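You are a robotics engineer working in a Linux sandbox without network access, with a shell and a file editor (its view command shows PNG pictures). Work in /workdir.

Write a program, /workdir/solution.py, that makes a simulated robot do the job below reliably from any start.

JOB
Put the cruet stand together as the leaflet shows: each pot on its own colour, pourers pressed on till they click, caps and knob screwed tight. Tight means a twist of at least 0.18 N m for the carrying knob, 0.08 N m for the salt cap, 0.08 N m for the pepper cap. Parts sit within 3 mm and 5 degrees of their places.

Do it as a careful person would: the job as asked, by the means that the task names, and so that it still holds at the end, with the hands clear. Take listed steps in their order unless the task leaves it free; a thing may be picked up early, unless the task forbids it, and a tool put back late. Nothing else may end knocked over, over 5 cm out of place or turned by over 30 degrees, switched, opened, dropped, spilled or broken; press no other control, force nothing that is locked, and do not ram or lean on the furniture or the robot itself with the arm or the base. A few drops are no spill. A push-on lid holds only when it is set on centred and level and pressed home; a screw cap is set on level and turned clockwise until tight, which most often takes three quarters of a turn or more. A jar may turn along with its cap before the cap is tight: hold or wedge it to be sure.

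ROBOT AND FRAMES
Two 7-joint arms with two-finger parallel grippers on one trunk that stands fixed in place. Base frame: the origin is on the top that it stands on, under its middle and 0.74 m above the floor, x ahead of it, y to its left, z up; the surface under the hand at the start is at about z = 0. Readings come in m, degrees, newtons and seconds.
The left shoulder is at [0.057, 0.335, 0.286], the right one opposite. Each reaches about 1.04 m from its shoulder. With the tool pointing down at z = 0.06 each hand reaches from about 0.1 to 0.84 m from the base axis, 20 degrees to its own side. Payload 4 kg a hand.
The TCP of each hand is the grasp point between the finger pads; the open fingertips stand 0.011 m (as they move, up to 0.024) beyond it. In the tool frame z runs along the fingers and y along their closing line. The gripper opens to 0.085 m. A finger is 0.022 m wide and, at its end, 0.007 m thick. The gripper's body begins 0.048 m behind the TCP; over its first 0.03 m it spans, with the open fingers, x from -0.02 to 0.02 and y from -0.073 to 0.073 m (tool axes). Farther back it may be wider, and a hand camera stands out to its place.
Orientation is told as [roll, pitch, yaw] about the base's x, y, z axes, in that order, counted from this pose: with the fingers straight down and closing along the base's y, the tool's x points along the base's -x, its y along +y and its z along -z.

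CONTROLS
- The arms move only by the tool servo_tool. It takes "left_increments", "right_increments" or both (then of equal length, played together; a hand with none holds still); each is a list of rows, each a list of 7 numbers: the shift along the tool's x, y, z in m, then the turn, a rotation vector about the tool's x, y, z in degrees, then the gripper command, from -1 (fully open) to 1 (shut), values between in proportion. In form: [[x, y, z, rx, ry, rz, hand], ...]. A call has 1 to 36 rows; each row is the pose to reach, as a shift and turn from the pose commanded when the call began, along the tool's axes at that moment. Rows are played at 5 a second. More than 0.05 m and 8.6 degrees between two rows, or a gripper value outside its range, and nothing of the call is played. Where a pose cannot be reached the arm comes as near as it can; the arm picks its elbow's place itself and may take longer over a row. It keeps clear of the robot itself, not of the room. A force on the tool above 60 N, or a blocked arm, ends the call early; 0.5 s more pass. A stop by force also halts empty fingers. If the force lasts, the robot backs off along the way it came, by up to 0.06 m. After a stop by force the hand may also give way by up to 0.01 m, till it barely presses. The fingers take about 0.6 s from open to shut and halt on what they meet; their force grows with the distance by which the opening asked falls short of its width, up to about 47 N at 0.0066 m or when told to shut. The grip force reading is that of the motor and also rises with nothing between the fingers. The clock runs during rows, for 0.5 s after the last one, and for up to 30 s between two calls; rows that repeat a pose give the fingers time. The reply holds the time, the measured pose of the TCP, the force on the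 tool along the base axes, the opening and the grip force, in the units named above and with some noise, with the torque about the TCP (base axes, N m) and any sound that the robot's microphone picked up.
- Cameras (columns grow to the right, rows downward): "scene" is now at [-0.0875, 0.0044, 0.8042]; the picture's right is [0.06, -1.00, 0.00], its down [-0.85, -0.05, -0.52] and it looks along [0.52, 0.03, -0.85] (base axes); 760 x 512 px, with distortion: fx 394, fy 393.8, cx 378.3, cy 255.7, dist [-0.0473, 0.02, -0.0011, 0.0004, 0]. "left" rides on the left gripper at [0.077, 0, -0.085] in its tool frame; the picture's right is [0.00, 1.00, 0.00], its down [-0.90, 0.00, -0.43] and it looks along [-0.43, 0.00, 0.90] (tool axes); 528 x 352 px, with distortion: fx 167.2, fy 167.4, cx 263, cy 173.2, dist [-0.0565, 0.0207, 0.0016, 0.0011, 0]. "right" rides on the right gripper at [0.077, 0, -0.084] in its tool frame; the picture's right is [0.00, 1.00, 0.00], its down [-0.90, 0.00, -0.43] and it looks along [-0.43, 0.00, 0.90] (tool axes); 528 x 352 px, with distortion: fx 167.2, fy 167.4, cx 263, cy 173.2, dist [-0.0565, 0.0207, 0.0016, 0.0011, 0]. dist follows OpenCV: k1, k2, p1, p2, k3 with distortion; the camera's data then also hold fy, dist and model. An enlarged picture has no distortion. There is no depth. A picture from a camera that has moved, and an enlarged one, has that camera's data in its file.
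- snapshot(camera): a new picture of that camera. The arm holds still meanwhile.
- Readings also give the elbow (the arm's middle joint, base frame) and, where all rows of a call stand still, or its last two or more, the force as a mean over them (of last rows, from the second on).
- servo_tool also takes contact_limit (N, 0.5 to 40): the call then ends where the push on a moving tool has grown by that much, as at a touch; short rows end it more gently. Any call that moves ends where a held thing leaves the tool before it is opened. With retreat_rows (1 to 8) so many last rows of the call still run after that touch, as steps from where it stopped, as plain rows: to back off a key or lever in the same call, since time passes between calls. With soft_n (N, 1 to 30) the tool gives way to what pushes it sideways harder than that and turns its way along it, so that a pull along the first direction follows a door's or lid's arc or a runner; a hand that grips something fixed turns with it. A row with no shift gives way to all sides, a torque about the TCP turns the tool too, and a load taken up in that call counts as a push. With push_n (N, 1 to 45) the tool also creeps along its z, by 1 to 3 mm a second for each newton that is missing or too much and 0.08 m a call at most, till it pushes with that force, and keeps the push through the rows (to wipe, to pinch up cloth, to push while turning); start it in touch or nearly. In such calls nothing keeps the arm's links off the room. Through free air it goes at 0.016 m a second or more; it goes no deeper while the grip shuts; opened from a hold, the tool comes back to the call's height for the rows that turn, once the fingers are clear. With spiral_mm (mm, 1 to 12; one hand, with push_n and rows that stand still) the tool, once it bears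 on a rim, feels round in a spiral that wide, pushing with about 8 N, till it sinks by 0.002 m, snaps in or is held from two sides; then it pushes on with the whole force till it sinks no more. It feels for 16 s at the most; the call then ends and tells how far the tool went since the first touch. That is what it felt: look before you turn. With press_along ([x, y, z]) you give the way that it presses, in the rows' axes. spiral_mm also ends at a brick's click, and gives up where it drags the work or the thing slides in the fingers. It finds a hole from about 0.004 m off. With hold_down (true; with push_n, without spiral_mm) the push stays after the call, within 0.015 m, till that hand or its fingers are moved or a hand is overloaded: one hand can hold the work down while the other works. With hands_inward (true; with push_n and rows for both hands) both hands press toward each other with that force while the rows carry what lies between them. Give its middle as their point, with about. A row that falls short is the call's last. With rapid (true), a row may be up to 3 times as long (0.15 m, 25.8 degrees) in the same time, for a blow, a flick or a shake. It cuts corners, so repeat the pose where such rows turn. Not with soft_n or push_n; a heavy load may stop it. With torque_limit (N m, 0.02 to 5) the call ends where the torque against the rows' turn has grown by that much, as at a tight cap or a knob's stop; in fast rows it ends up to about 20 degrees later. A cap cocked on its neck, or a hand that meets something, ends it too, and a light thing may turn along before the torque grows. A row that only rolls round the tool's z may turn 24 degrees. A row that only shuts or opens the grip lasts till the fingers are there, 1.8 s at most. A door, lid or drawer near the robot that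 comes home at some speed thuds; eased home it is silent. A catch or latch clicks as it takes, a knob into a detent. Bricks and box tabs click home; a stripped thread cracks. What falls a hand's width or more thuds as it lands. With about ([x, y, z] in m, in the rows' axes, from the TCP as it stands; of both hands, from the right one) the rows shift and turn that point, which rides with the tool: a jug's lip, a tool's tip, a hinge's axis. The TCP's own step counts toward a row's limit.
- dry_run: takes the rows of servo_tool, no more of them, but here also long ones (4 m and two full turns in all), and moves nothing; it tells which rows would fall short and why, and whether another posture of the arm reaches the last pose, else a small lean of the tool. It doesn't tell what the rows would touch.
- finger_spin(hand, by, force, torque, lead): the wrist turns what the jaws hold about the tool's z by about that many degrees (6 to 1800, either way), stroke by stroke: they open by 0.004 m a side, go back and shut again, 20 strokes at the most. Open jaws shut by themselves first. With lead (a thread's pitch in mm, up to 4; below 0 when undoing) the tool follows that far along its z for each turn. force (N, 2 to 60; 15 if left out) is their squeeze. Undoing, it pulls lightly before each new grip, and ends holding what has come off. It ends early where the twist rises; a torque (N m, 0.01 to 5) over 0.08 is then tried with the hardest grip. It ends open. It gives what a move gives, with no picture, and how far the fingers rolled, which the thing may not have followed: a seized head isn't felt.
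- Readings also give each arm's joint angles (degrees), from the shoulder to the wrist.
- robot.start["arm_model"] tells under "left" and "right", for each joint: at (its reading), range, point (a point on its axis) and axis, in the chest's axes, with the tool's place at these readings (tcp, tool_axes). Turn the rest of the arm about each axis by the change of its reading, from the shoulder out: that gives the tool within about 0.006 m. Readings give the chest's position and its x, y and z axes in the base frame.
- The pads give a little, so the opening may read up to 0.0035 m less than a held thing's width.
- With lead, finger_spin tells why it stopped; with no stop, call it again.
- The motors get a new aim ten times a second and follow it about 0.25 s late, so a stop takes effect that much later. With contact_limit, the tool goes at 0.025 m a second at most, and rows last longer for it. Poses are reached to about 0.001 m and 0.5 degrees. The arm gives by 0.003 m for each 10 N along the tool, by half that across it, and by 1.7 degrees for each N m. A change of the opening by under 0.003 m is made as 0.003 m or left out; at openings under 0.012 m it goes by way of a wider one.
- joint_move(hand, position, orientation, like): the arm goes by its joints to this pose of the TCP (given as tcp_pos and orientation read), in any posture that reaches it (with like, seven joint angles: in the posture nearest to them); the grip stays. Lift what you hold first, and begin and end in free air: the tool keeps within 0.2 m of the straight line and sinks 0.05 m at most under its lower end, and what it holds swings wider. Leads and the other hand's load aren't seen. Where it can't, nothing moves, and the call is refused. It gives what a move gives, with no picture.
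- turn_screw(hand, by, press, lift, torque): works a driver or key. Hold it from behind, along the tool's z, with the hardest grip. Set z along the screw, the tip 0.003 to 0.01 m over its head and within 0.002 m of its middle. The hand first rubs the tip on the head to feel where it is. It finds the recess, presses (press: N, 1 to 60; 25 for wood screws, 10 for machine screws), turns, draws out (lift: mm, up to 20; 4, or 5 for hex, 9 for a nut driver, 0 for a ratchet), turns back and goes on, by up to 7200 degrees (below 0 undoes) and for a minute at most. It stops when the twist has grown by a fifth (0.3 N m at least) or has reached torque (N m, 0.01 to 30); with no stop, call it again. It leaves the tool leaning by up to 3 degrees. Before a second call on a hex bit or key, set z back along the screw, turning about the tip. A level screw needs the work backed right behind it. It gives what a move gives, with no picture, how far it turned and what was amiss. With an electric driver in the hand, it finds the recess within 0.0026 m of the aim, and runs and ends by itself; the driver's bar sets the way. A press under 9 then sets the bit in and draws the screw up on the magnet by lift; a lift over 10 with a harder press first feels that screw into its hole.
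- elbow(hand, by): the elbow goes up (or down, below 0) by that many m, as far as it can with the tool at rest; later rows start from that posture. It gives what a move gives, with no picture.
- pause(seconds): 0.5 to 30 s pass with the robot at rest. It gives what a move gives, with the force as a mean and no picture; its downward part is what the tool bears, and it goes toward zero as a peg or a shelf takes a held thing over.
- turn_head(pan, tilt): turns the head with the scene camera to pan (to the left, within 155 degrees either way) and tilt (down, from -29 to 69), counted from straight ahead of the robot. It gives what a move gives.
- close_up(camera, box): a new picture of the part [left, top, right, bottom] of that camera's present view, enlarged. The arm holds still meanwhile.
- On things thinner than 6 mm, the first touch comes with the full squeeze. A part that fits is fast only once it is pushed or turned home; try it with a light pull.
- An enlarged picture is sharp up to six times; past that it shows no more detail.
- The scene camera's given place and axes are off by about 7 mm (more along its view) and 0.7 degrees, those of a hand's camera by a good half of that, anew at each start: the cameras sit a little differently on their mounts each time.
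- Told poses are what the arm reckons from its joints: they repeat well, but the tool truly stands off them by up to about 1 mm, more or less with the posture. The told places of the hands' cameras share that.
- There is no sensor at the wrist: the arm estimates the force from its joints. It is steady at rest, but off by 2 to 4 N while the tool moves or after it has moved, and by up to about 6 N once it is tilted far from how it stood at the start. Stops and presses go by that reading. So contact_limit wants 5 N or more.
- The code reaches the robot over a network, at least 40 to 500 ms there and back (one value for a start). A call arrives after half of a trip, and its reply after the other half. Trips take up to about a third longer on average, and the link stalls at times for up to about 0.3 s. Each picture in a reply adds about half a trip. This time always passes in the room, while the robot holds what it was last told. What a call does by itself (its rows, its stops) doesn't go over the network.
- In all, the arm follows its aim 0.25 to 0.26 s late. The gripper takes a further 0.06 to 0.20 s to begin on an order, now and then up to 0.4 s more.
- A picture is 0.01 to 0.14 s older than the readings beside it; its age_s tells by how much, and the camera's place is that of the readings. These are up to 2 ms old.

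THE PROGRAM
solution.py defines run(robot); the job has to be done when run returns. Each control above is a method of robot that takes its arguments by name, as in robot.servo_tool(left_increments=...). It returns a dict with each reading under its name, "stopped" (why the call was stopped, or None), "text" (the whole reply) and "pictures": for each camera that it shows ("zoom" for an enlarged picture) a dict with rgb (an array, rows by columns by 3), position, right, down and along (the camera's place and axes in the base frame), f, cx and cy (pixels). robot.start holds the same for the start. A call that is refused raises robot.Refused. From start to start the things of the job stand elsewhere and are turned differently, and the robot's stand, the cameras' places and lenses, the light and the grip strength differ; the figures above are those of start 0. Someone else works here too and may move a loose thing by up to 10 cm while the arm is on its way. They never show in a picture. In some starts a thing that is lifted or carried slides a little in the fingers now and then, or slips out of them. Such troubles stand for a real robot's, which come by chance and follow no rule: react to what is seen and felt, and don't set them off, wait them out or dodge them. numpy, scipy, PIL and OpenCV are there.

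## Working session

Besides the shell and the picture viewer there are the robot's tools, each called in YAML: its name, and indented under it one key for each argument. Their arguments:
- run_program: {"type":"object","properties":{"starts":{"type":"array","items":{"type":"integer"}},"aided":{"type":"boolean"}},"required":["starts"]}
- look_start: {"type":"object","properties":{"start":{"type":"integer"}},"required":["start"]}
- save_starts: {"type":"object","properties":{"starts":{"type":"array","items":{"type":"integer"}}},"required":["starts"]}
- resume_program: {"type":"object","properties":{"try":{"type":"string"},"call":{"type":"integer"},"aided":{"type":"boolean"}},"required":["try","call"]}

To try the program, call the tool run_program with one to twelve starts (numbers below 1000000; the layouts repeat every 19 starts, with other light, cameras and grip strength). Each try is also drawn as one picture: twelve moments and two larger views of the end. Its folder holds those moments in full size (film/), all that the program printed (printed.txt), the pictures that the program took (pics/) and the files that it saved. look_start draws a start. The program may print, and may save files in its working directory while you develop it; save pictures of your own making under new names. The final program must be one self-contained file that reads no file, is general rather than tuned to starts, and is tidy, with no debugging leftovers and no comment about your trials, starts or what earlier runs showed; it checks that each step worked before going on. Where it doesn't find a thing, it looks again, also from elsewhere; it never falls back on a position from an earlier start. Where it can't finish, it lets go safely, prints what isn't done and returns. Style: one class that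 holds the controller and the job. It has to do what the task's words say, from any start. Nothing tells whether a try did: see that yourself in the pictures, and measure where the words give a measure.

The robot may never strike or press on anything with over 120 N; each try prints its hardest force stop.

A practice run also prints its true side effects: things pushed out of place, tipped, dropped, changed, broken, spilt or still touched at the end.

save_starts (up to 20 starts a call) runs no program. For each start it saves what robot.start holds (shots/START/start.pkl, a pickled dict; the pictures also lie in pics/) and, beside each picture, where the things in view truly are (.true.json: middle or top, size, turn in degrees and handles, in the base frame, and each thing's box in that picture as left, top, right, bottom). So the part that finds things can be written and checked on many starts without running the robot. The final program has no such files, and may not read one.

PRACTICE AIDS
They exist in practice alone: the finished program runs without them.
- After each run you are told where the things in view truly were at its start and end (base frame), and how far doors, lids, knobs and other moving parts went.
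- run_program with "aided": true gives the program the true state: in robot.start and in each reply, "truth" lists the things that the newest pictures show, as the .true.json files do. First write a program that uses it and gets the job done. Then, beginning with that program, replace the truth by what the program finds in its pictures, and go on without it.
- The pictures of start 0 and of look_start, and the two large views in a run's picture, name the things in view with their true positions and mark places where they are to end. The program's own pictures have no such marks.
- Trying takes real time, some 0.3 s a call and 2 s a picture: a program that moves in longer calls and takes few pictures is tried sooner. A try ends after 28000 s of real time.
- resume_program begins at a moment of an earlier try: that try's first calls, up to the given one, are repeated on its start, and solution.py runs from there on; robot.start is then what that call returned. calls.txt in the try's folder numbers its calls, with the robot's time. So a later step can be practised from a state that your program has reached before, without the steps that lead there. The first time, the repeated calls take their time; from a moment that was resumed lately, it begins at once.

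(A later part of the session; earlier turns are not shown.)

```bash
cd /workdir; ls; ls dev; ls runs 2>/dev/null | tail -20; wc -l dev/core.py; sed -n 1,420p dev/core.py
```

```text
dev
pics
runs
shots
solution.py
start0
__pycache__
base.py
core.py
data.py
ed.py
ex.py
last.sh
m1.py
m2.py
mo.py
mont.py
off.py
show.py
sum.py
t1.py
t2.py
t3.py
t4.py
t5.py
t6.py
t7.py
t8.py
vi.py
vis.py
wrap.py
x1.py
018_start5
018_start6
018_start7
019_start0
019_start3
019_start5
020_start0
020_start3
020_start5
021_start0
021_start3
022_start0
023_start3
024_start1
024_start2
024_start4
024_start6
024_start7
024_start9
025_start7
1161 dev/core.py
"""Put the cruet stand together, step by step as its leaflet shows.

Parts are found by matching their outlines to the edges in a picture, and are
seated by touch.  A hand's pose is [x, y, z, heading, lean]: the heading is the
direction in which its camera stands out, and the lean tips the hand that way.
A thing's pose is [x, y, z, roll, pitch, yaw] of the middle of its underside.
Lengths are in metres, except in the tables, which are in millimetres.
"""
from types import SimpleNamespace

import cv2
import numpy as np
from scipy.ndimage import maximum_filter
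from scipy.optimize import least_squares
from scipy.spatial.transform import Rotation

MM = 1e-3
UP = np.array([0.0, 0.0, 1.0])
SIDES = {"left": 1, "right": -1}
WIDE_OPEN = 0.085
UPPER_ARM, FOREARM, WRIST = 0.4208, 0.3143, 0.3095
LONGEST, MOST_BENT = 0.722, 114  # from shoulder to wrist, and degrees at the wrist
GIVE = 0.00055  # how far the arm sinks, for each newton, when a push is over
FLOORS = np.array([0.0, 0.004])  # the table and a tray
WORK_MIDDLE, WORK_REACH = np.array([0.45, 0.02, 0.004]), 0.48
OVER_PARTS, OVER_STAND, PARKED = 0.13, 0.188, 0.36  # heights that clear them


def kind(profile, bore=0, grip=0, shift=0, width=0, leans=(0,), meets=0, rests=0, seat=None):
    """An upright round thing.

    profile: (radius, height) from the bottom up; bore: radius of its mouth.
    grip, shift, width: height of the fingertips on it, its offset along the
    pads, and its width there.  meets, rests, seat: height of its underside
    where it first meets the stand, when it is set on, and when it is fast.
    """
    return SimpleNamespace(
        profile=np.array(profile) * MM, bore=bore * MM, grip=grip * MM, shift=shift * MM,
        width=width * MM, leans=leans, meets=meets * MM, rests=rests * MM,
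        seat=(rests if seat is None else seat) * MM)


PLATE = kind([(18, 0), (18, 16)], grip=12.8, shift=-4.4, width=24, leans=(28,), meets=157, rests=30)
SLEEVE = kind([(9, 0), (9, 100)], 4.3, grip=78, width=18, meets=157, rests=46)
KNOB = kind([(12.5, 0), (12.5, 11), (15, 14), (15, 23), (13.3, 27), (7, 30.3), (0, 30.5)],
            grip=12, width=30, meets=157, rests=152, seat=146)
CRUET = kind([(24, 0), (24, 66), (20.5, 78), (15.5, 86), (12.3, 94), (12.3, 100), (7.8, 100),
              (7.8, 110)], 5.8, grip=92, width=24.5, meets=34, rests=6)
POURER = kind([(13, 0), (13, 15), (3.5, 18), (2.5, 38)], 1.5,
              grip=3, width=26, meets=116, rests=107, seat=106)
SHAKER = kind([(17, 0), (17, 51.5), (12, 51.5), (12, 60)], 10,
              grip=39, width=34, leans=(20, 15), meets=34, rests=6)
CAP = kind([(17, 0), (17, 10.7), (12, 12.5), (0, 14)],
           grip=4, shift=4, width=34, leans=(20, 15), meets=66, rests=62, seat=58)
BOTTLE = kind([(17, 0), (17, 56), (14.5, 62), (7.3, 70), (7.3, 86)],
              grip=42, width=34, leans=(0, 15), meets=34, rests=6)
POT = kind([(17, 0), (17, 60), (15, 66), (11, 70.5), (0, 73)], 2,
           grip=42, width=34, leans=(0, 15), meets=34, rests=6)
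POST = kind([(3, 52), (3, 157)])
PEDESTAL = kind([(16, 6), (16, 30), (11, 30), (11, 46), (3, 46), (3, 157)])
SLAB = kind([(26, 0), (26, 34)])

# The coloured spots of the foot: place, radius, and radius of the plate's hole over it.
SPOTS = {"green": (-46, 32, 21.8, 24.5), "red": (46, 32, 21.8, 24.5),
         "orange": (-79, -36, 14.8, 17.5), "white": (-27, -36, 14.8, 17.5),
         "black": (27, -36, 14.8, 17.5), "blue": (79, -36, 14.8, 17.5)}

# Ranges of hue, saturation, and brightness against the surroundings.
COLOURS = {"green": ((48, 150), (0.3, 1), (0, 1.3)), "red": ((-25, 22), (0.45, 1), (0, 1.3)),
           "orange": ((15, 42), (0.6, 1), (0, 1.3)), "blue": ((195, 260), (0.25, 1), (0, 1.3)),
           "brown": ((15, 45), (0.38, 0.8), (0, 0.95)), "white": ((-60, 300), (0, 0.42), (0.62, 9)),
           "black": ((-60, 300), (0, 0.55), (0, 0.6))}

# The parts in the leaflet's order: kind, colour, and the part that it goes onto.
PARTS = {name: SimpleNamespace(kind=shape, colour=colour, onto=onto) for name, shape, colour, onto in [
    ("holder plate", PLATE, "black", None),
    ("handle sleeve", SLEEVE, "brown", None),
    ("carrying knob", KNOB, "brown", "handle sleeve"),
    ("oil cruet", CRUET, "green", None),
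    ("vinegar cruet", CRUET, "red", None),
    ("oil pourer", POURER, "green", "oil cruet"),
    ("vinegar pourer", POURER, "red", "vinegar cruet"),
    ("salt shaker", SHAKER, "white", None),
    ("pepper shaker", SHAKER, "black", None),
    ("salt cap", CAP, "white", "salt shaker"),
    ("pepper cap", CAP, "black", "pepper shaker"),
    ("piri-piri bottle", BOTTLE, "orange", None),
    ("toothpick pot", POT, "blue", None)]}
ON_THE_POST = ("holder plate", "handle sleeve", "carrying knob")

KNOB_TWIST, CAP_TWIST = 0.27, 0.13  # N m, with a margin over the 0.18 and 0.08 asked for
CAP_SWEEP = 35  # degrees to either side that the hand turns a cap beside the handle
TRIM_SPREAD = np.array([0.005] * 3 + [0.01] * 3)  # how far a camera may sit off its told pose
FINEST = 0.0003  # how true to its outline a part is
SURE, FOUND = 0.3, 0.42  # share of an outline that has to lie on edges: where expected, and elsewhere


def turn(degrees):
    return Rotation.from_euler("z", degrees, degrees=True).as_matrix()


def unit(vectors):
    return vectors / np.maximum(np.linalg.norm(vectors, axis=-1, keepdims=True), 1e-12)


def nearest_angle(angle, near):
    return near + (angle - near + 180) % 360 - 180


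def tool_axes(heading, lean, roll=0):
    rotation = Rotation.from_euler("xyz", [roll, -lean, heading - 180], degrees=True)
    return rotation.as_matrix() * [-1, 1, -1]


def fingertip(opening):
    """How far the fingertips stand beyond the TCP."""
    return np.interp(opening, [0, 0.02, 0.035, 0.05, 0.06, 0.07, 0.085],
                     [0.024, 0.0236, 0.0225, 0.0205, 0.0185, 0.016, 0.011])


def hand_boxes(opening):
    """Boxes round the fingers, the gripper and its camera: two corners each, in the tool frame."""
    y, z = opening / 2 / MM, fingertip(opening) / MM
    finger = np.array([[(-11, y, z - 38), (11, y + 7, z)],
                       [(-9, y + 7, z - 44), (9, y + 14, z - 6)],
                       [(-15, y, z - 66), (15, y + 35, z - 42)],
                       [(-19, 0, -88), (19, 68, z - 66)]])
    body = [[(-38, -16, -160), (38, 16, -92)], [(-28, -28, -160), (28, 28, -90)],
            [(-16, -38, -160), (16, 38, -88)], [(-54, -17, -124), (-28, 17, -84)],
            [(38, -12, -128), (66, 12, -104)], [(64, -22, -116), (92, 22, -81)]]
    return np.sort(np.vstack([finger, finger * [1, -1, 1], body]), axis=1) * MM


def ring(x, y, z, radius, gap=0.003):
    """A level circle as an outline: rows of a point and the tangent there."""
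    angle = np.linspace(0, 2 * np.pi, max(8, int(2 * np.pi * radius / gap)), endpoint=False)
    cos, sin = np.cos(angle), np.sin(angle)
    return np.c_[x + radius * cos, y + radius * sin, z + 0 * cos, -sin, cos, 0 * cos]


def box_around(middle, half, low, high):
    return np.array([[middle[0] + i * half, middle[1] + j * half, z]
                     for i in (-1, 1) for j in (-1, 1) for z in (low, high)])


def placed(pose, outline):
    """The points and tangents of an outline with its thing at that pose."""
    axes = Rotation.from_euler("xyz", pose[3:6], degrees=True).as_matrix()
    return pose[:3] + outline[:, :3] @ axes.T, outline[:, 3:] @ axes.T


def foot_marks(gap=0.003):
    return np.vstack([ring(x * MM, y * MM, 0.006, r * MM, gap) for x, y, r, _ in SPOTS.values()])


def plate_marks():
    """The upper edges of the plate and its holes, with the wood to the left of each."""
    marks = [ring(x * MM, y * MM, 0.004, r * MM) * [1, 1, 1, -1, -1, 1] for x, y, _, r in SPOTS.values()]
    for side, (half, away) in enumerate([(0.092, 0.063), (0.051, 0.104)] * 2):
        edge = np.array([[t, -away, 0.004, 1, 0, 0] for t in np.arange(-half, half, 0.003)])
        marks.append(np.hstack(placed(np.array([0, 0, 0, 0, 0, 90 * side]), edge)))
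    return np.vstack(marks)


def behind(points, eye, shape, margin):
    """Which points a round thing at the origin hides from the eye."""
    radii, heights = shape.profile.T
    levels = np.r_[np.arange(heights[0], heights[-1], 0.002), heights[1:] - 1e-6]
    radii = np.interp(levels, heights + 1e-9 * np.arange(len(heights)), radii) + margin
    share = (levels - points[:, 2:]) / (eye[2] - points[:, 2:])
    crossing = points[:, None, :2] + share[..., None] * (eye - points)[:, None, :2]
    return ((share > 1e-4) & (share < 1) & (np.linalg.norm(crossing, axis=2) < radii)).any(1)


def surface(shape, gap):
    """Radius, height and outward normal at even steps along a profile, smoothed over gentle bends."""
    steps = np.diff(shape.profile, axis=0)
    slope = np.arctan2(steps[:, 1], steps[:, 0])
    bend = np.diff(np.r_[0, slope, np.pi])
    curved = np.r_[0, steps[:, 0] != 0, 0]
    gentle = np.where(np.abs(bend) > 0.7, 0, bend) / np.maximum(curved[1:] + curved[:-1], 1)
    run = np.r_[0, np.cumsum(np.linalg.norm(steps, axis=1))]
    along = np.arange(gap / 2, run[-1], gap)
    i = np.searchsorted(run, along) - 1
    share = (along - run[i]) / np.diff(run)[i]
    angle = slope[i] + curved[i + 1] * (gentle[i + 1] * share - gentle[i] * (1 - share))
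    radius, height = (shape.profile[i] + share[:, None] * steps[i]).T
    return radius, height, np.sin(angle), -np.cos(angle), shape.profile[np.abs(bend) > 0.7]


def round_outline(shape, eye, gap=0.002):
    """The rims and the silhouette that a round thing at the origin shows to the eye."""
    radius, height, outward, upward, rims = surface(shape, 0.0001)
    lines = [ring(0, 0, z, r, gap) for r, z in [*rims, (shape.bore, shape.profile[-1, 1])] if r > 0]
    grazing = (radius - upward * (eye[2] - height) / outward) / max(np.hypot(*eye[:2]), 1e-6)
    swing = np.arccos(grazing.clip(-1, 1))
    on = (np.abs(grazing[1:]) < 1) | (np.diff(swing) != 0)
    on &= np.hypot(np.diff(outward), np.diff(upward)) < 0.3
    run = np.r_[0, np.cumsum(on * np.hypot(radius[1:] * np.diff(swing), 0.0001 * np.hypot(*unit(eye)[:2])))]
    radius, height, outward, upward, swing = (np.interp(np.arange(gap / 2, run[-1], gap), run, values)
                                              for values in (radius, height, outward, upward, swing))
    for side in (-1, 1):
        angle = np.arctan2(eye[1], eye[0]) + side * swing
        spoke = np.c_[np.cos(angle), np.sin(angle)]
        points, normals = np.c_[radius[:, None] * spoke, height], np.c_[outward[:, None] * spoke, upward]
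        lines.append(np.c_[points, unit(np.cross(normals, eye - points))])
    outline = np.vstack(lines)
    return outline[~behind(outline[:, :3], eye, shape, -0.0004)]


def grain(image, faint=4.0):
    """The direction of the edge at each pixel as a doubled angle, fading where the edge is faint."""
    gx, gy = (cv2.Sobel(image, -1, *axis, scale=1 / 8) for axis in ((1, 0), (0, 1)))
    xx, yy, xy = (gx * gx).sum(2), (gy * gy).sum(2), (gx * gy).sum(2)
    return np.dstack([xx - yy, 2 * xy]) / (xx + yy + faint ** 2)[..., None]


def doubled(directions):
    x, y = directions[..., 0], directions[..., 1]
    return np.stack([x * x - y * y, 2 * x * y], -1)


def sample(image, pixels):
    return cv2.remap(image, pixels.astype(np.float32), None, cv2.INTER_LINEAR)


class CruetStand:
    """Drives the robot and does the job.  A step that goes wrong raises RuntimeError."""

    def __init__(self, robot):
        self.robot = robot
        self.readings = dict(robot.start)
        self.lenses = dict(robot.start["pictures"])
        self.trims = {camera: np.zeros(6) for camera in self.lenses}
        self.openings = dict.fromkeys(SIDES, WIDE_OPEN)
        self.shoulders, self.mounts = {}, {}
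        for hand in SIDES:
            self.shoulders[hand] = np.add(robot.start["arm_model"][hand]["point"][1],
                                          robot.start["chest position"])
            position, axes = self.tool(hand)
            eye, eye_axes = self.told_camera(self.lenses[hand])
            self.mounts[hand] = axes.T @ (eye - position), axes.T @ eye_axes
        self.clicked = False
        self.stand = None  # pose of the foot
        self.loose = {}  # poses of the parts that lie about
        self.held = None  # the part in a hand, and how it sits there
        self.set_on = []  # parts on the stand
        self.done = []  # those of them that are fast and checked
        self.bad_headings = []  # from which the present part was not seen or not reached

    # ------------------------------------------------------------------ moving

    def call(self, control, **arguments):
        try:
            reply = getattr(self.robot, control)(**arguments)
        except self.robot.Refused as refusal:
            raise RuntimeError(f"{control} was refused: {refusal}") from refusal
        self.readings.update(reply)
        self.clicked |= any(line.startswith("heard") and ("snap" in line or "click" in line)
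                            for line in reply["text"].splitlines())
        return reply

    def tool(self, hand):
        roll, pitch, yaw = self.readings[hand + "_orientation"]
        return np.array(self.readings[hand + "_tcp_pos"]), tool_axes(yaw + 180, -pitch, roll)

    def bearing(self, hand, point):
        """The heading at which the wrist is in the middle of its range."""
        x, y = point[:2] - self.shoulders[hand][:2]
        return np.degrees(np.arctan2(y, x))

    def pose(self, hand):
        position = self.tool(hand)[0]
        _, pitch, yaw = self.readings[hand + "_orientation"]
        wound = self.bearing(hand, position) - SIDES[hand] * self.readings[hand + "_joint angles"][6]
        return np.r_[position, nearest_angle(yaw + 180, wound), -pitch]

    def play(self, hand, poses, **options):
        """Play poses as rows, and tell why they were stopped, if they were."""
        position, axes = self.tool(hand)
        rows = [[*(axes.T @ (pose[:3] - position)),
                 *Rotation.from_matrix(axes.T @ tool_axes(*pose[3:])).as_rotvec(degrees=True),
                 1 - 2 * self.openings[hand] / WIDE_OPEN] for pose in poses]
        if "push_n" in options:
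            options["press_along"] = (axes.T @ -UP).tolist()
        reply = self.call("servo_tool", **{hand + "_increments": np.array(rows).tolist()}, **options)
        if "out of reach" in reply["text"]:
            raise RuntimeError(f"the {hand} hand is out of reach")
        return reply["stopped"]

    def follow(self, hand, corners, step=0.03, **options):
        poses = [self.pose(hand)]
        for corner in corners:
            way = corner - poses[-1]
            count = int(max(np.linalg.norm(way[:3]) / step, np.linalg.norm(way[3:]) / 7.5)) + 1
            poses += list(np.linspace(poses[-1], corner, count + 1)[1:])
        poses = poses[1:] + poses[-1:]
        for first in range(0, len(poses), 22):
            stopped = self.play(hand, poses[first:first + 22], **options)
            if stopped:
                return stopped
        return None

    def move(self, hand, *corners):
        """Move through free air."""
        stopped = self.follow(hand, corners)
        if stopped and not self.held:
            stopped = "left the tool" not in stopped or self.follow(hand, corners[-1:])
        if stopped:
            raise RuntimeError(f"the {hand} hand was stopped on its way")

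    def lower(self, hand, goal, limit=6):
        """Go to the goal gently, till something bears the hand; tell how far above it that was."""
        while True:
            before = self.pose(hand)[2]
            stopped = self.follow(hand, [goal], step=0.004, contact_limit=limit)
            if not stopped or before - self.pose(hand)[2] < 0.0015:
                return self.pose(hand)[2] - goal[2]

    def grip(self, hand, opening):
        """Set the fingers with the arm at rest, and tell how far apart they stay."""
        self.openings[hand] = opening
        rows = [[0, 0, 0, 0, 0, 0, 1 - 2 * opening / WIDE_OPEN]] * 2
        return self.call("servo_tool", **{hand + "_increments": rows})[hand + "_grip_width"]

    def reaches(self, hand, pose):
        span, bent = self.stretch(hand, pose)
        return span < LONGEST + 0.005 and bent < MOST_BENT

    def within_reach(self, hand, pose, lowest):
        """The pose, lowered and then drawn in as far as it takes to reach it."""
        pose = pose.copy()
        for _ in range(150):
            if self.reaches(hand, pose):
                return pose
            if pose[2] - 0.003 > lowest:
                pose[2] -= 0.003
            else:
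                pose[:2] -= 0.003 * unit(pose[:2] - self.shoulders[hand][:2])
        raise RuntimeError(f"the {hand} hand does not reach there")

    def aloft(self, hand, pose, hanging):
        """The pose, brought within reach at a height where what hangs under the TCP clears everything."""
        low = self.within_reach(hand, pose, OVER_PARTS + hanging)
        if self.stand is None or np.linalg.norm(low[:2] - self.stand[:2]) > 0.14:
            return low
        return self.within_reach(hand, pose, OVER_STAND + hanging)

    def cross(self, hand, goal, hanging):
        """Go up, across and down."""
        start = self.pose(hand)
        across = np.linspace(start, goal, int(np.linalg.norm(goal[:2] - start[:2]) / 0.028) + 2)
        across[:, 2] = max(start[2], goal[2], OVER_STAND + hanging)
        across = [self.aloft(hand, pose, hanging) for pose in across]
        rise = self.within_reach(hand, np.r_[start[:2], across[0][2], start[3:]], start[2])
        self.move(hand, rise, *across, self.within_reach(hand, goal, min(goal[2], across[-1][2])))

    def park(self, hand):
        """Bring the hand to its own side, out of the way and out of the scene camera's view."""
        goal = np.array([0.45, 0.42 * SIDES[hand], PARKED, 0, 0])
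        if np.linalg.norm(self.pose(hand)[:3] - goal[:3]) > 0.02:
            self.cross(hand, goal, 0.028)

    def travel(self, hand, goal, hanging=0.028):
        for other in set(SIDES) - {hand}:
            self.park(other)
        self.cross(hand, goal, hanging)

    def take_posture(self):
        """Bring both arms to the side, elbows up and wrists in the middle of their range."""
        for hand in SIDES:
            self.move(hand, self.pose(hand) * [1, 1, 0, 1, 1] + [0, 0, PARKED + 0.02, 0, 0])
        for hand, side in SIDES.items():
            self.call("joint_move", hand=hand, position=[0.45, 0.42 * side, PARKED + 0.015],
                      orientation=[0, 0, 180], like=[-25, 15, -15, 80, 5, 85, 10])

    # ---------------------------------------------------------------- planning

    def seat(self, name):
        """The pose that a part has on the stand."""
        part = PARTS[name]
        x, y = (0, 0) if name in ON_THE_POST else SPOTS[part.colour][:2]
        return self.stand + np.r_[turn(self.stand[5]) @ [x * MM, y * MM, part.kind.seat], 0, 0, 0]

    def things(self, without=None):
        """Kind and place of everything that is known to stand about."""
        poses = {**self.loose, **{name: self.seat(name) for name in self.set_on}}
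        found = [(PARTS[name].kind, pose[:3]) for name, pose in poses.items() if name != without]
        return found + ([(PEDESTAL, self.stand[:3])] if without != "post" else [])

    @staticmethod
    def hold(shape, lean):
        """Where the underside of a part is in the tool frame when it is held as meant."""
        tips = np.array([shape.shift, 0, fingertip(shape.width)])
        return tips - tool_axes(0, lean).T @ UP * shape.grip

    @staticmethod
    def hand_pose(place, heading, lean, hold):
        return np.r_[place[:3] - tool_axes(heading, lean) @ hold, heading, lean]

    def stretch(self, hand, pose):
        """How far the wrist is from the shoulder at that pose, and how much it is bent."""
        along = tool_axes(*pose[3:])[:, 2]
        line = pose[:3] - WRIST * along - self.shoulders[hand]
        span = np.linalg.norm(line)
        droop = np.arccos(np.clip((FOREARM ** 2 + span ** 2 - UPPER_ARM ** 2) / (2 * FOREARM * span), -1, 1))
        slope = np.arcsin(line[2] / span) - droop
        return span, np.degrees(np.arccos(np.r_[np.cos(slope) * unit(line[:2]), np.sin(slope)] @ along))

    def strain(self, hand, pose):
        """Grows past 1 as a pose comes to the end of what the arm can do."""
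        span, bent = self.stretch(hand, pose)
        wound = abs(pose[3] - self.bearing(hand, pose))
        excess = [(span - LONGEST) / 0.006, (0.28 - span) / 0.01, (bent - MOST_BENT) / 3, (wound - 140) / 6]
        return np.exp(np.minimum(excess, 30)).sum() + 0.03 * (wound / 90) ** 2 + 0.1 * span

    def crowding(self, poses, opening, name):
        """For each pose: grows past 1 as the hand, coming down to it, nears anything but that part."""
        points = np.vstack([np.stack(np.meshgrid(*[np.linspace(a, b, int((b - a) / 0.009) + 2)
                                                   for a, b in box.T]), -1).reshape(-1, 3)
```

```bash
cd /workdir; sed -n 420,800p dev/core.py
```

```text
                                                   for a, b in box.T]), -1).reshape(-1, 3)
                            for box in hand_boxes(opening)])
        points = np.array([pose[:3] + points @ tool_axes(*pose[3:]).T for pose in poses])
        slab = [(SLAB, self.stand[:3] + turn(self.stand[5]) @ [x, y, 0])
                for x in np.linspace(-0.084, 0.084, 6) for y in (-0.043, 0.043)]
        cost = np.zeros(len(poses))
        for shape, place in self.things(without=name) + slab:
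            if np.linalg.norm(place[:2] - poses[0][:2]) < 0.19:
                aside = np.linalg.norm(points[..., :2] - place[:2], axis=2)[..., None] - shape.profile[:, 0]
                above = points[..., 2:] - place[2] - shape.profile[:, 1]
                gap = np.where(above < 0, aside, np.hypot(np.maximum(aside, 0), above)).min((1, 2))
                cost += 2 * np.exp(-gap / 0.003)
        return cost

    def rate_headings(self, hand, name, place, lean, on_stand):
        """Headings from which to take a part at a place or to bring it there, and the cost of each."""
        shape = PARTS[name].kind
        bearing = self.bearing(hand, place)
        headings = nearest_angle(place[5] + np.array([0, 180]), bearing) if shape is PLATE \
            else bearing + np.arange(-150, 151, 5)
        poses = [self.hand_pose(place, heading, lean, self.hold(shape, lean)) for heading in headings]
        lift = np.r_[0, 0, (OVER_STAND if on_stand else OVER_PARTS) - place[2], 0, 0]
        cost = np.array([self.strain(hand, pose) + self.strain(hand, pose + lift) for pose in poses])
        if shape is not PLATE:
            below = np.r_[place[:2], shape.rests] if on_stand else place
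            cost += self.crowding([self.hand_pose(below, heading, lean, self.hold(shape, lean))
                                   for heading in headings], shape.width + (0.007 if on_stand else 0.012), name)
        for heading in () if on_stand else self.bad_headings:
            cost += np.exp(-(np.sin(np.radians(headings - heading)) / 0.6) ** 2)
        return headings, cost

    def plan(self, name):
        """The hand, its lean and the heading with which a part is best taken and brought to its seat."""
        shape, options = PARTS[name].kind, []
        for hand in SIDES:
            for rank, lean in enumerate(shape.leans):
                headings, taking = self.rate_headings(hand, name, self.loose[name], lean, False)
                _, bringing = self.rate_headings(hand, name, self.seat(name), lean, True)
                cost = taking + (bringing if shape is PLATE else bringing.min()) + 0.1 * rank
                options.append((cost.min(), hand, lean, headings[cost.argmin()]))
        return min(options)[1:]

    # ------------------------------------------------------------------ seeing

    @staticmethod
    def told_camera(picture):
        axes = np.array([picture["right"], picture["down"], picture["along"]]).T
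        return np.array(picture["position"]), Rotation.from_matrix(axes).as_matrix()

    def look(self, camera, points):
        """An enlarged picture that holds those points."""
        lens, tool = self.lenses[camera], self.tool(camera) if camera in SIDES else None
        if tool:
            eye, axes = tool[0] + tool[1] @ self.mounts[camera][0], tool[1] @ self.mounts[camera][1]
        else:
            eye, axes = self.told_camera(lens)
        rays = (points - eye) @ axes - self.trims[camera][:3]
        rays = rays[:, :2] / np.maximum(rays[:, 2:], 0.01)
        square = np.minimum((rays ** 2).sum(1, keepdims=True), 3)
        rays *= 1 + lens["dist"][0] * square + lens["dist"][1] * square ** 2
        pixels, size = rays * lens["f"] + [lens["cx"], lens["cy"]], np.array(lens["rgb"].shape[1::-1])
        low, high = np.clip(pixels.min(0), 0, size), np.clip(pixels.max(0), 0, size)
        half = np.maximum((high - low) / 2, size / 12)
        middle = np.clip((low + high) / 2, half, size - half)
        box = [int(edge) for edge in np.r_[middle - half, middle + half]]
        picture = self.call("close_up", camera=camera, box=box)["pictures"]["zoom"]
        image = cv2.GaussianBlur(picture["rgb"].astype(np.float32), (0, 0), 0.8)
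        origin, axes = self.told_camera(picture)
        return SimpleNamespace(
            camera=camera, image=image, grain=grain(image), origin=origin, axes=axes, f=picture["f"],
            centre=np.array([picture["cx"], picture["cy"]]), tool=tool,
            opening=self.readings.get(camera + "_grip_width"))

    def look_at(self, camera, name, pose, margin=0.012):
        radii, heights = PARTS[name].kind.profile.T
        half = 0.11 if PARTS[name].kind is PLATE else radii.max()
        return self.look(camera, box_around(pose, half + margin, pose[2], pose[2] + heights[-1]))

    def overview(self):
        for hand in SIDES:
            self.park(hand)
        return self.look("scene", box_around(WORK_MIDDLE, WORK_REACH, 0, 0.05).clip([0.08, -1, 0], 0.84))

    def eye(self, view):
        return view.origin + view.axes @ self.trims[view.camera][:3]

    def project(self, view, points, trim=None):
        trim = self.trims[view.camera] if trim is None else trim
        rays = ((points - view.origin) @ view.axes - trim[:3]) @ Rotation.from_rotvec(trim[3:]).as_matrix()
        return view.centre + view.f * rays[..., :2] / np.maximum(rays[..., 2:], 1e-3)

    def pixels_and_normals(self, view, points, tangents):
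        pixels = self.project(view, points)
        along = unit(self.project(view, points + 1e-4 * tangents) - pixels)
        return pixels, np.stack([along[..., 1], -along[..., 0]], -1)

    @staticmethod
    def in_picture(view, pixels):
        return ((pixels > 3) & (pixels < np.array(view.image.shape[1::-1]) - 4)).all(-1)

    def in_sight(self, view, points, name):
        """Which points of that part are in the picture and hidden by no other part and no finger."""
        eye, others = self.eye(view), self.things(without=name)
        if self.held and self.held.name != name:
            others.append((PARTS[self.held.name].kind, self.held_place()))
        seen = self.in_picture(view, self.project(view, points))
        for shape, place in others:
            seen &= ~behind(points - place, eye - place, shape, 0.001)
        if view.tool:
            start, ends = (eye - view.tool[0]) @ view.tool[1], (points - view.tool[0]) @ view.tool[1]
            boxes = hand_boxes(view.opening)[:8] + np.array([-0.001, 0.001])[:, None]
            shares = (boxes - start) / (ends - start + 1e-12)[:, None, None]
            enters, leaves = shares.min(2).max(2), shares.max(2).min(2)
            seen &= ~((enters < leaves) & (enters < 1) & (leaves > 0)).any(1)
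        return seen

    def outline(self, view, name, pose):
        """What the view should show of a part, of the "foot" or of its "post", in that thing's frame.

        Returns that, and which share it is of what the thing would show if nothing were in the way.
        """
        eye = Rotation.from_euler("xyz", pose[3:], degrees=True).inv().apply(self.eye(view) - pose[:3])
        if name in ("foot", "post"):
            outline = round_outline(POST, eye)
            outline = outline[outline[:, 2] > 0.053]
            if name == "foot":
                marks = foot_marks()
                outline = np.vstack([outline, marks[~behind(marks[:, :3], eye, PEDESTAL, 0.001)]])
            name = "post"
        elif PARTS[name].kind is PLATE:
            marks = plate_marks()
            facing = (np.cross(marks[:, 3:], UP) * (eye - marks[:, :3])).sum(1) > 0
            outline = np.vstack([marks, marks[facing] - [0, 0, 0.004, 0, 0, 0]])
            outline = outline[~behind(outline[:, :3], eye, PLATE, 0.001)]
        else:
            outline = round_outline(PARTS[name].kind, eye)
        seen = self.in_sight(view, placed(pose, outline)[0], name)
        return outline[seen], seen.mean()

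    @staticmethod
    def edges(view, pixels, normals, span):
        """The likeliest edge within so many pixels along each normal, and how well it agrees."""
        steps = np.arange(-span - 1, span + 1.01, 0.5)
        lines = pixels[:, None] + steps[:, None] * normals[:, None]
        colours = sample(view.image, lines)
        contrast = np.linalg.norm(colours[:, 2:] - colours[:, :-2], axis=2)
        before, here, after = contrast[:, :-2], contrast[:, 1:-1], contrast[:, 2:]
        agreement = (sample(view.grain, lines[:, 2:-2]) * doubled(normals)[:, None]).sum(2).clip(0)
        agreement *= (here >= before) & (here >= after)
        merit = agreement * np.sqrt(here) * np.exp(-(steps[2:-2] / span) ** 2)
        at = np.arange(len(pixels)), merit.argmax(1)
        nudge = (before[at] - after[at]) / np.minimum(before[at] - 2 * here[at] + after[at], -1e-6)
        return pixels + (steps[at[1] + 2] + 0.25 * nudge.clip(-1, 1))[:, None] * normals, agreement[at]

    def fit(self, views, name, pose, spread, spans=(5, 3, 2), trim_spread=(0,) * 6):
        """Draw a thing's outline onto the edges in the views.

        The pose, and the trim of the first view's camera, give by about their spreads.
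        Spans tell, round by round, over how many pixels (or FINEST, if more) edges are sought.
        Returns the pose and the least share of the outline that lies on edges in a view.
        """
        camera = views[0].camera
        start, spread = np.r_[pose, self.trims[camera]], np.r_[spread, trim_spread]
        free = np.diag(spread)[spread > 0]
        change = np.zeros(len(free))

        def misses(change):
            state = start + change @ free
            return [((self.project(view, placed(state, outline)[0], state[6:]) - edge) * normals).sum(1)
                    for view, outline, normals, edge, _ in matches]

        for span in spans:
            pose, matches = (start + change @ free)[:6], []
            for view in views:
                outline, _ = self.outline(view, name, pose)
                if len(outline) < 12:
                    return pose, 0.0
                points, tangents = placed(pose, outline)
                pixels, normals = self.pixels_and_normals(view, points, tangents)
                dot = max(FINEST * view.f / np.linalg.norm(points.mean(0) - view.origin), 1)
                matches.append((view, outline, normals / dot, *self.edges(view, pixels, normals, span * dot)))
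            agreement = np.concatenate([match[4] for match in matches])
            for _ in range(3):
                miss = np.concatenate(misses(change))
                slopes = np.array([np.concatenate(misses(change + 1e-4 * step)) - miss
                                   for step in np.eye(len(free))]) / 1e-4
                weighted = slopes * agreement / (1 + (miss / (0.3 * span)) ** 2) ** 2
                change -= np.linalg.solve(weighted @ slopes.T + np.eye(len(free)), weighted @ miss + change)
            self.trims[camera] = (start + change @ free)[6:]
        support = [np.mean((np.abs(miss) < 1.2) * match[4]) for miss, match in zip(misses(change), matches)]
        return (start + change @ free)[:6], min(support)

    def colour_at(self, view, points):
        pixels = self.project(view, points)
        pixels = pixels[self.in_picture(view, pixels)]
        return np.median(sample(view.image, pixels[None])[0], axis=0) if len(pixels) else np.full(3, np.nan, "f")

    def colour_is(self, view, colour, points, around):
        """Whether those points have that colour, seen against the ones around."""
        own, ground = self.colour_at(view, points), self.colour_at(view, around)
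        hue, saturation, _ = cv2.cvtColor(own[None, None], cv2.COLOR_RGB2HSV)[0, 0]
        values = nearest_angle(hue, 120), saturation, own.sum() / (ground.sum() + 1)
        return all(low <= value <= high for value, (low, high) in zip(values, COLOURS[colour]))

    def looks_like(self, view, name, pose):
        """Whether a thing at that pose has the colours of that part."""
        if name == "foot":
            green, red, orange, _, _, blue = [
                self.colour_at(view, placed(pose, ring(x * MM, y * MM, 0.006, 0.012))[0])
                for x, y, _, _ in SPOTS.values()]
            return (green - red) @ [-1, 1, 0] > 35 or (blue - orange) @ [-1, 0, 1] > 70
        shape, eye = PARTS[name].kind, self.eye(view) - pose[:3]
        if shape is PLATE:
            return np.linalg.norm(pose[:2] - self.stand[:2]) > 0.08
        radius, height, outward, upward, _ = surface(shape, 0.002)
        spokes = ring(0, 0, 0, 1, np.pi / 8)[:, None, :3]
        points = (radius[:, None] * spokes + height[:, None] * UP).reshape(-1, 3)
        normals = (outward[:, None] * spokes + upward[:, None] * UP).reshape(-1, 3)
        weight = (normals * unit(eye - points)).sum(1).clip(0) ** 2 * np.hypot(*points[:, :2].T)
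        weight = np.cumsum(weight * ~behind(points, eye, shape, -0.0004))
        points = points[np.searchsorted(weight, np.linspace(0.01, 0.99, 40) * weight[-1])]
        around = ring(0, 0, 0, radius.max() + 0.015)[:, :3]
        around = around[~behind(around, eye, shape, 0.002)]
        return self.colour_is(view, PARTS[name].colour, pose[:3] + points, pose[:3] + around)

    def vacant(self, name, pose):
        """Whether a loose part could stand there: off the foot, the plate and the other parts."""
        if name in ("foot", "holder plate"):
            return True
        for slab in (self.stand, self.loose.get("holder plate")):
            if slab is not None and (np.abs((pose - slab)[:3] @ turn(slab[5]))[:2] < [0.104, 0.063]).all():
                return False
        return all(np.linalg.norm(pose[:2] - place[:2]) > shape.profile[0, 0]
                   for shape, place in self.things(without=name))

    def search_round(self, view, shape, middle, reach):
        """The poses near the middle at which the edges run most like that kind's outline."""
        eye = self.eye(view)
        distance = np.linalg.norm(eye - middle[:3])
        cell = np.clip(1.5 * distance / view.f, 0.001, 0.002)
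        blocks = int(np.ceil(reach / (16 * cell)))
        steps = (np.arange(32 * blocks) - 16 * blocks + 0.5) * cell
        grid = middle[:3] + np.dstack([*np.meshgrid(steps, steps), np.zeros((len(steps),) * 2)])
        field = cv2.GaussianBlur(view.grain, (0, 0), 0.4 * cell * view.f / distance)
        score = np.zeros(grid.shape[:2])
        for i, j in np.ndindex(blocks, blocks):
            block = np.s_[32 * i:32 * i + 32, 32 * j:32 * j + 32]
            places = grid[block].reshape(-1, 3)
            outline = round_outline(shape, eye - places.mean(0), 0.004)
            _, normals = self.pixels_and_normals(view, places.mean(0) + outline[:, :3], outline[:, 3:])
            found = sample(field, self.project(view, places[:, None] + outline[:, :3]))
            score[block] = (found * doubled(normals)).sum(2).mean(1).reshape(32, 32)
        peaks = (score == maximum_filter(score, 7)) & (score > 0.2)
        return [np.r_[place, 0, 0, 0] for place in grid[peaks][np.argsort(-score[peaks])[:30]]]

    def search_flat(self, view, marks, middle, reach, yaws, cell=0.0015):
        """The poses near the middle at which the edges run most like those level marks."""
        half = int(np.linalg.norm(marks[:, :2], axis=1).max() / cell) + 2
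        steps = np.arange(-int(reach / cell) - half, int(reach / cell) + half + 1) * cell
        grid = middle[:3] + np.dstack([*np.meshgrid(steps, steps), np.full((len(steps),) * 2, marks[0, 2])])
        pixels = self.project(view, grid)
        blur = 0.4 * cell * view.f / np.linalg.norm(self.eye(view) - middle[:3])
        field = grain(sample(cv2.GaussianBlur(view.image, (0, 0), blur), pixels), 6.0)
        field *= cv2.erode(self.in_picture(view, pixels).astype(np.uint8), None)[..., None]
        score = best_yaw = np.zeros((len(steps) - 2 * half,) * 2)
        for yaw in yaws:
            points, tangents = placed(np.r_[np.zeros(5), yaw], marks)
            columns, rows = np.rint(points[:, :2] / cell).astype(int).T + half
            pattern = np.zeros((2 * half + 1, 2 * half + 1, 2), np.float32)
            pattern[rows, columns] = -doubled(tangents)
            match = cv2.matchTemplate(field, pattern, cv2.TM_CCORR)
            score, best_yaw = np.maximum(score, match), np.where(match > score, yaw, best_yaw)
        peaks = (score == maximum_filter(score, 9)) & (score > 0)
        return [np.r_[place[:2], middle[2], 0, 0, yaw] for _, place, yaw in sorted(
            zip(score[peaks], grid[half:-half, half:-half][peaks], best_yaw[peaks]), key=lambda peak: -peak[0])[:5]]

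    def candidates(self, view, name, middle, reach):
        """Likely poses of a thing near the middle, the best first.  A middle without a yaw leaves it open."""
        if name == "foot" or PARTS[name].kind is PLATE:
            yaws = np.arange(0, 360, 2) if len(middle) == 3 else middle[5] + np.arange(-8, 9, 2)
            poses = self.search_flat(view, foot_marks() if name == "foot" else plate_marks(), middle, reach, yaws)
        else:
            poses = self.search_round(view, PARTS[name].kind, middle, reach)
        return [pose for pose in poses if self.vacant(name, pose) and self.looks_like(view, name, pose)][:3]

    def spot(self, view, name, middle, reach):
        """The pose of a thing near the middle and its support, or None and 0 if it is not seen there."""
        spread = [0.004, 0.004, 0, 0, 0, 3 if name in ("foot", "holder plate") else 0]
        fits = [self.fit([view], name, pose, spread) for pose in self.candidates(view, name, middle, reach)]
        fits = [(pose, support * min(self.outline(view, name, pose)[1] / 0.7, 1)) for pose, support in fits]
        return max([fit for fit in fits if fit[1] > FOUND], key=lambda fit: fit[1], default=(None, 0))

    def search(self, view, name, middle, reach):
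        """Look for a thing in a wide view, and make sure of it in enlarged ones."""
        fits = [(None, 0)]
        for pose in self.candidates(view, name, middle, reach):
            close = self.look_at(view.camera, "holder plate" if name == "foot" else name, pose, 0.02)
            fits.append(self.spot(close, name, pose, 0.012))
            if fits[-1][1] > 0.55:
                break
        return max(fits, key=lambda fit: fit[1])[0]

    def find(self, name, height):
        """Look for a thing from the head and, failing that, from the hands over the table."""
        pose = self.search(self.overview(), name, np.r_[WORK_MIDDLE[:2], height], WORK_REACH)
        places = [(0.5, 0), (0.5, -0.25), (0.6, -0.2), (0.3, 0.1), (0.5, 0.25), (0.45, 0.4)]
        for x, y in places:
            if pose is None:
                hand, middle = "left" if y > 0.15 else "right", np.array([x, y, height])
                self.travel(hand, np.r_[x, y, 0.32, self.bearing(hand, middle), 0])
                pose = self.search(self.look(hand, box_around(middle, 0.22, 0, 0.1)), name, middle, 0.2)
        if pose is None:
            raise RuntimeError(f"the {name} is not to be seen")
        return pose

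    def survey(self):
        """Note where the loose parts stand, as far as the head sees them."""
        view = self.overview()
        for name in PARTS:
            if name not in self.set_on:
                pose = self.search(view, name, WORK_MIDDLE, WORK_REACH)
                if pose is not None:
                    self.loose[name] = pose

    def calibrate(self, camera, views, poses):
        """Correct a camera's pose so that its views, which put the foot at those poses, agree on it."""
        marks, single = foot_marks(0.02), [0.005, 0.005, 0.005, 1, 1, 3]
        seen = [self.project(view, placed(self.fit([view], "foot", pose, single)[0], marks)[0])
                for view, pose in zip(views, poses)]
        spread = np.array([0.005, 0.005, 0, 0, 0, 3]) * (camera in SIDES)

        def misses(change):
            points, trim = placed(self.stand + change[:6] * spread, marks)[0], change[6:] * TRIM_SPREAD
            return np.r_[np.ravel([self.project(view, points, trim) for view in views]) - np.ravel(seen), change]

        change = least_squares(misses, np.zeros(12)).x
        self.trims[camera] = change[6:] * TRIM_SPREAD
        self.stand, support = self.fit(views, "foot", self.stand + change[:6] * spread, spread,
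                                       (4, 3, 2), TRIM_SPREAD)
        if support < SURE:
            raise RuntimeError(f"the views of the {camera} camera do not agree on the foot")

    def look_at_foot(self, camera, reach):
        corners = [[i * 0.108, j * 0.06, 0] for i in (-1, 1) for j in (-1, 1)] + [[0, 0, 0.16]]
        view = self.look(camera, np.vstack([box_around(corner, reach / 2, corner[2], corner[2]) for corner
                                            in self.stand[:3] + corners @ turn(self.stand[5]).T]))
        pose, _ = self.spot(view, "foot", self.stand, reach)
        if pose is None:
            raise RuntimeError("the foot is not where it was")
        return view, pose

    def calibrate_with(self, hand):
        """Look at the foot from all round and from two heights, then from the head."""
        self.stand = before = self.find("foot", 0)
        self.openings[hand] = WIDE_OPEN
        views, poses = [], []
        for wound, lean, height, aside in [(0, 0, 0.33, 0), (90, 20, 0.27, 0), (125, 0, 0.22, 0.06),
                                           (45, 0, 0.22, -0.06), (-45, 0, 0.22, 0.06),
                                           (-125, 0, 0.22, -0.06), (-90, 20, 0.27, 0)]:
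            heading = self.bearing(hand, self.stand) + wound
            offset = turn(heading) @ [0.8 * height * np.tan(np.radians(lean)), aside, height]
            goal = np.r_[self.stand[:3] + offset, heading, lean]
            self.travel(hand, self.within_reach(hand, goal, goal[2]))
            view, pose = self.look_at_foot(hand, 0.02 if views else 0.045)
            views.append(view)
            poses.append(pose)
            self.stand = np.mean(poses, axis=0)
        self.calibrate(hand, views, poses)
        self.park(hand)
        view, pose = self.look_at_foot("scene", 0.05)
        if np.linalg.norm(pose[:2] - before[:2]) > 0.004:
            raise RuntimeError("the foot has been moved")
        self.calibrate("scene", [view], [pose])

    def track_stand(self, camera):
        """Find the stand where it was or nearby, and tell whether it has been moved."""
        name, height = ("holder plate", PLATE.seat) if self.set_on else ("foot", 0)
        old, lift = self.stand, np.array([0, 0, height, 0, 0, 0])

        def match(view, pose, spans):
            self.stand = pose - lift
```

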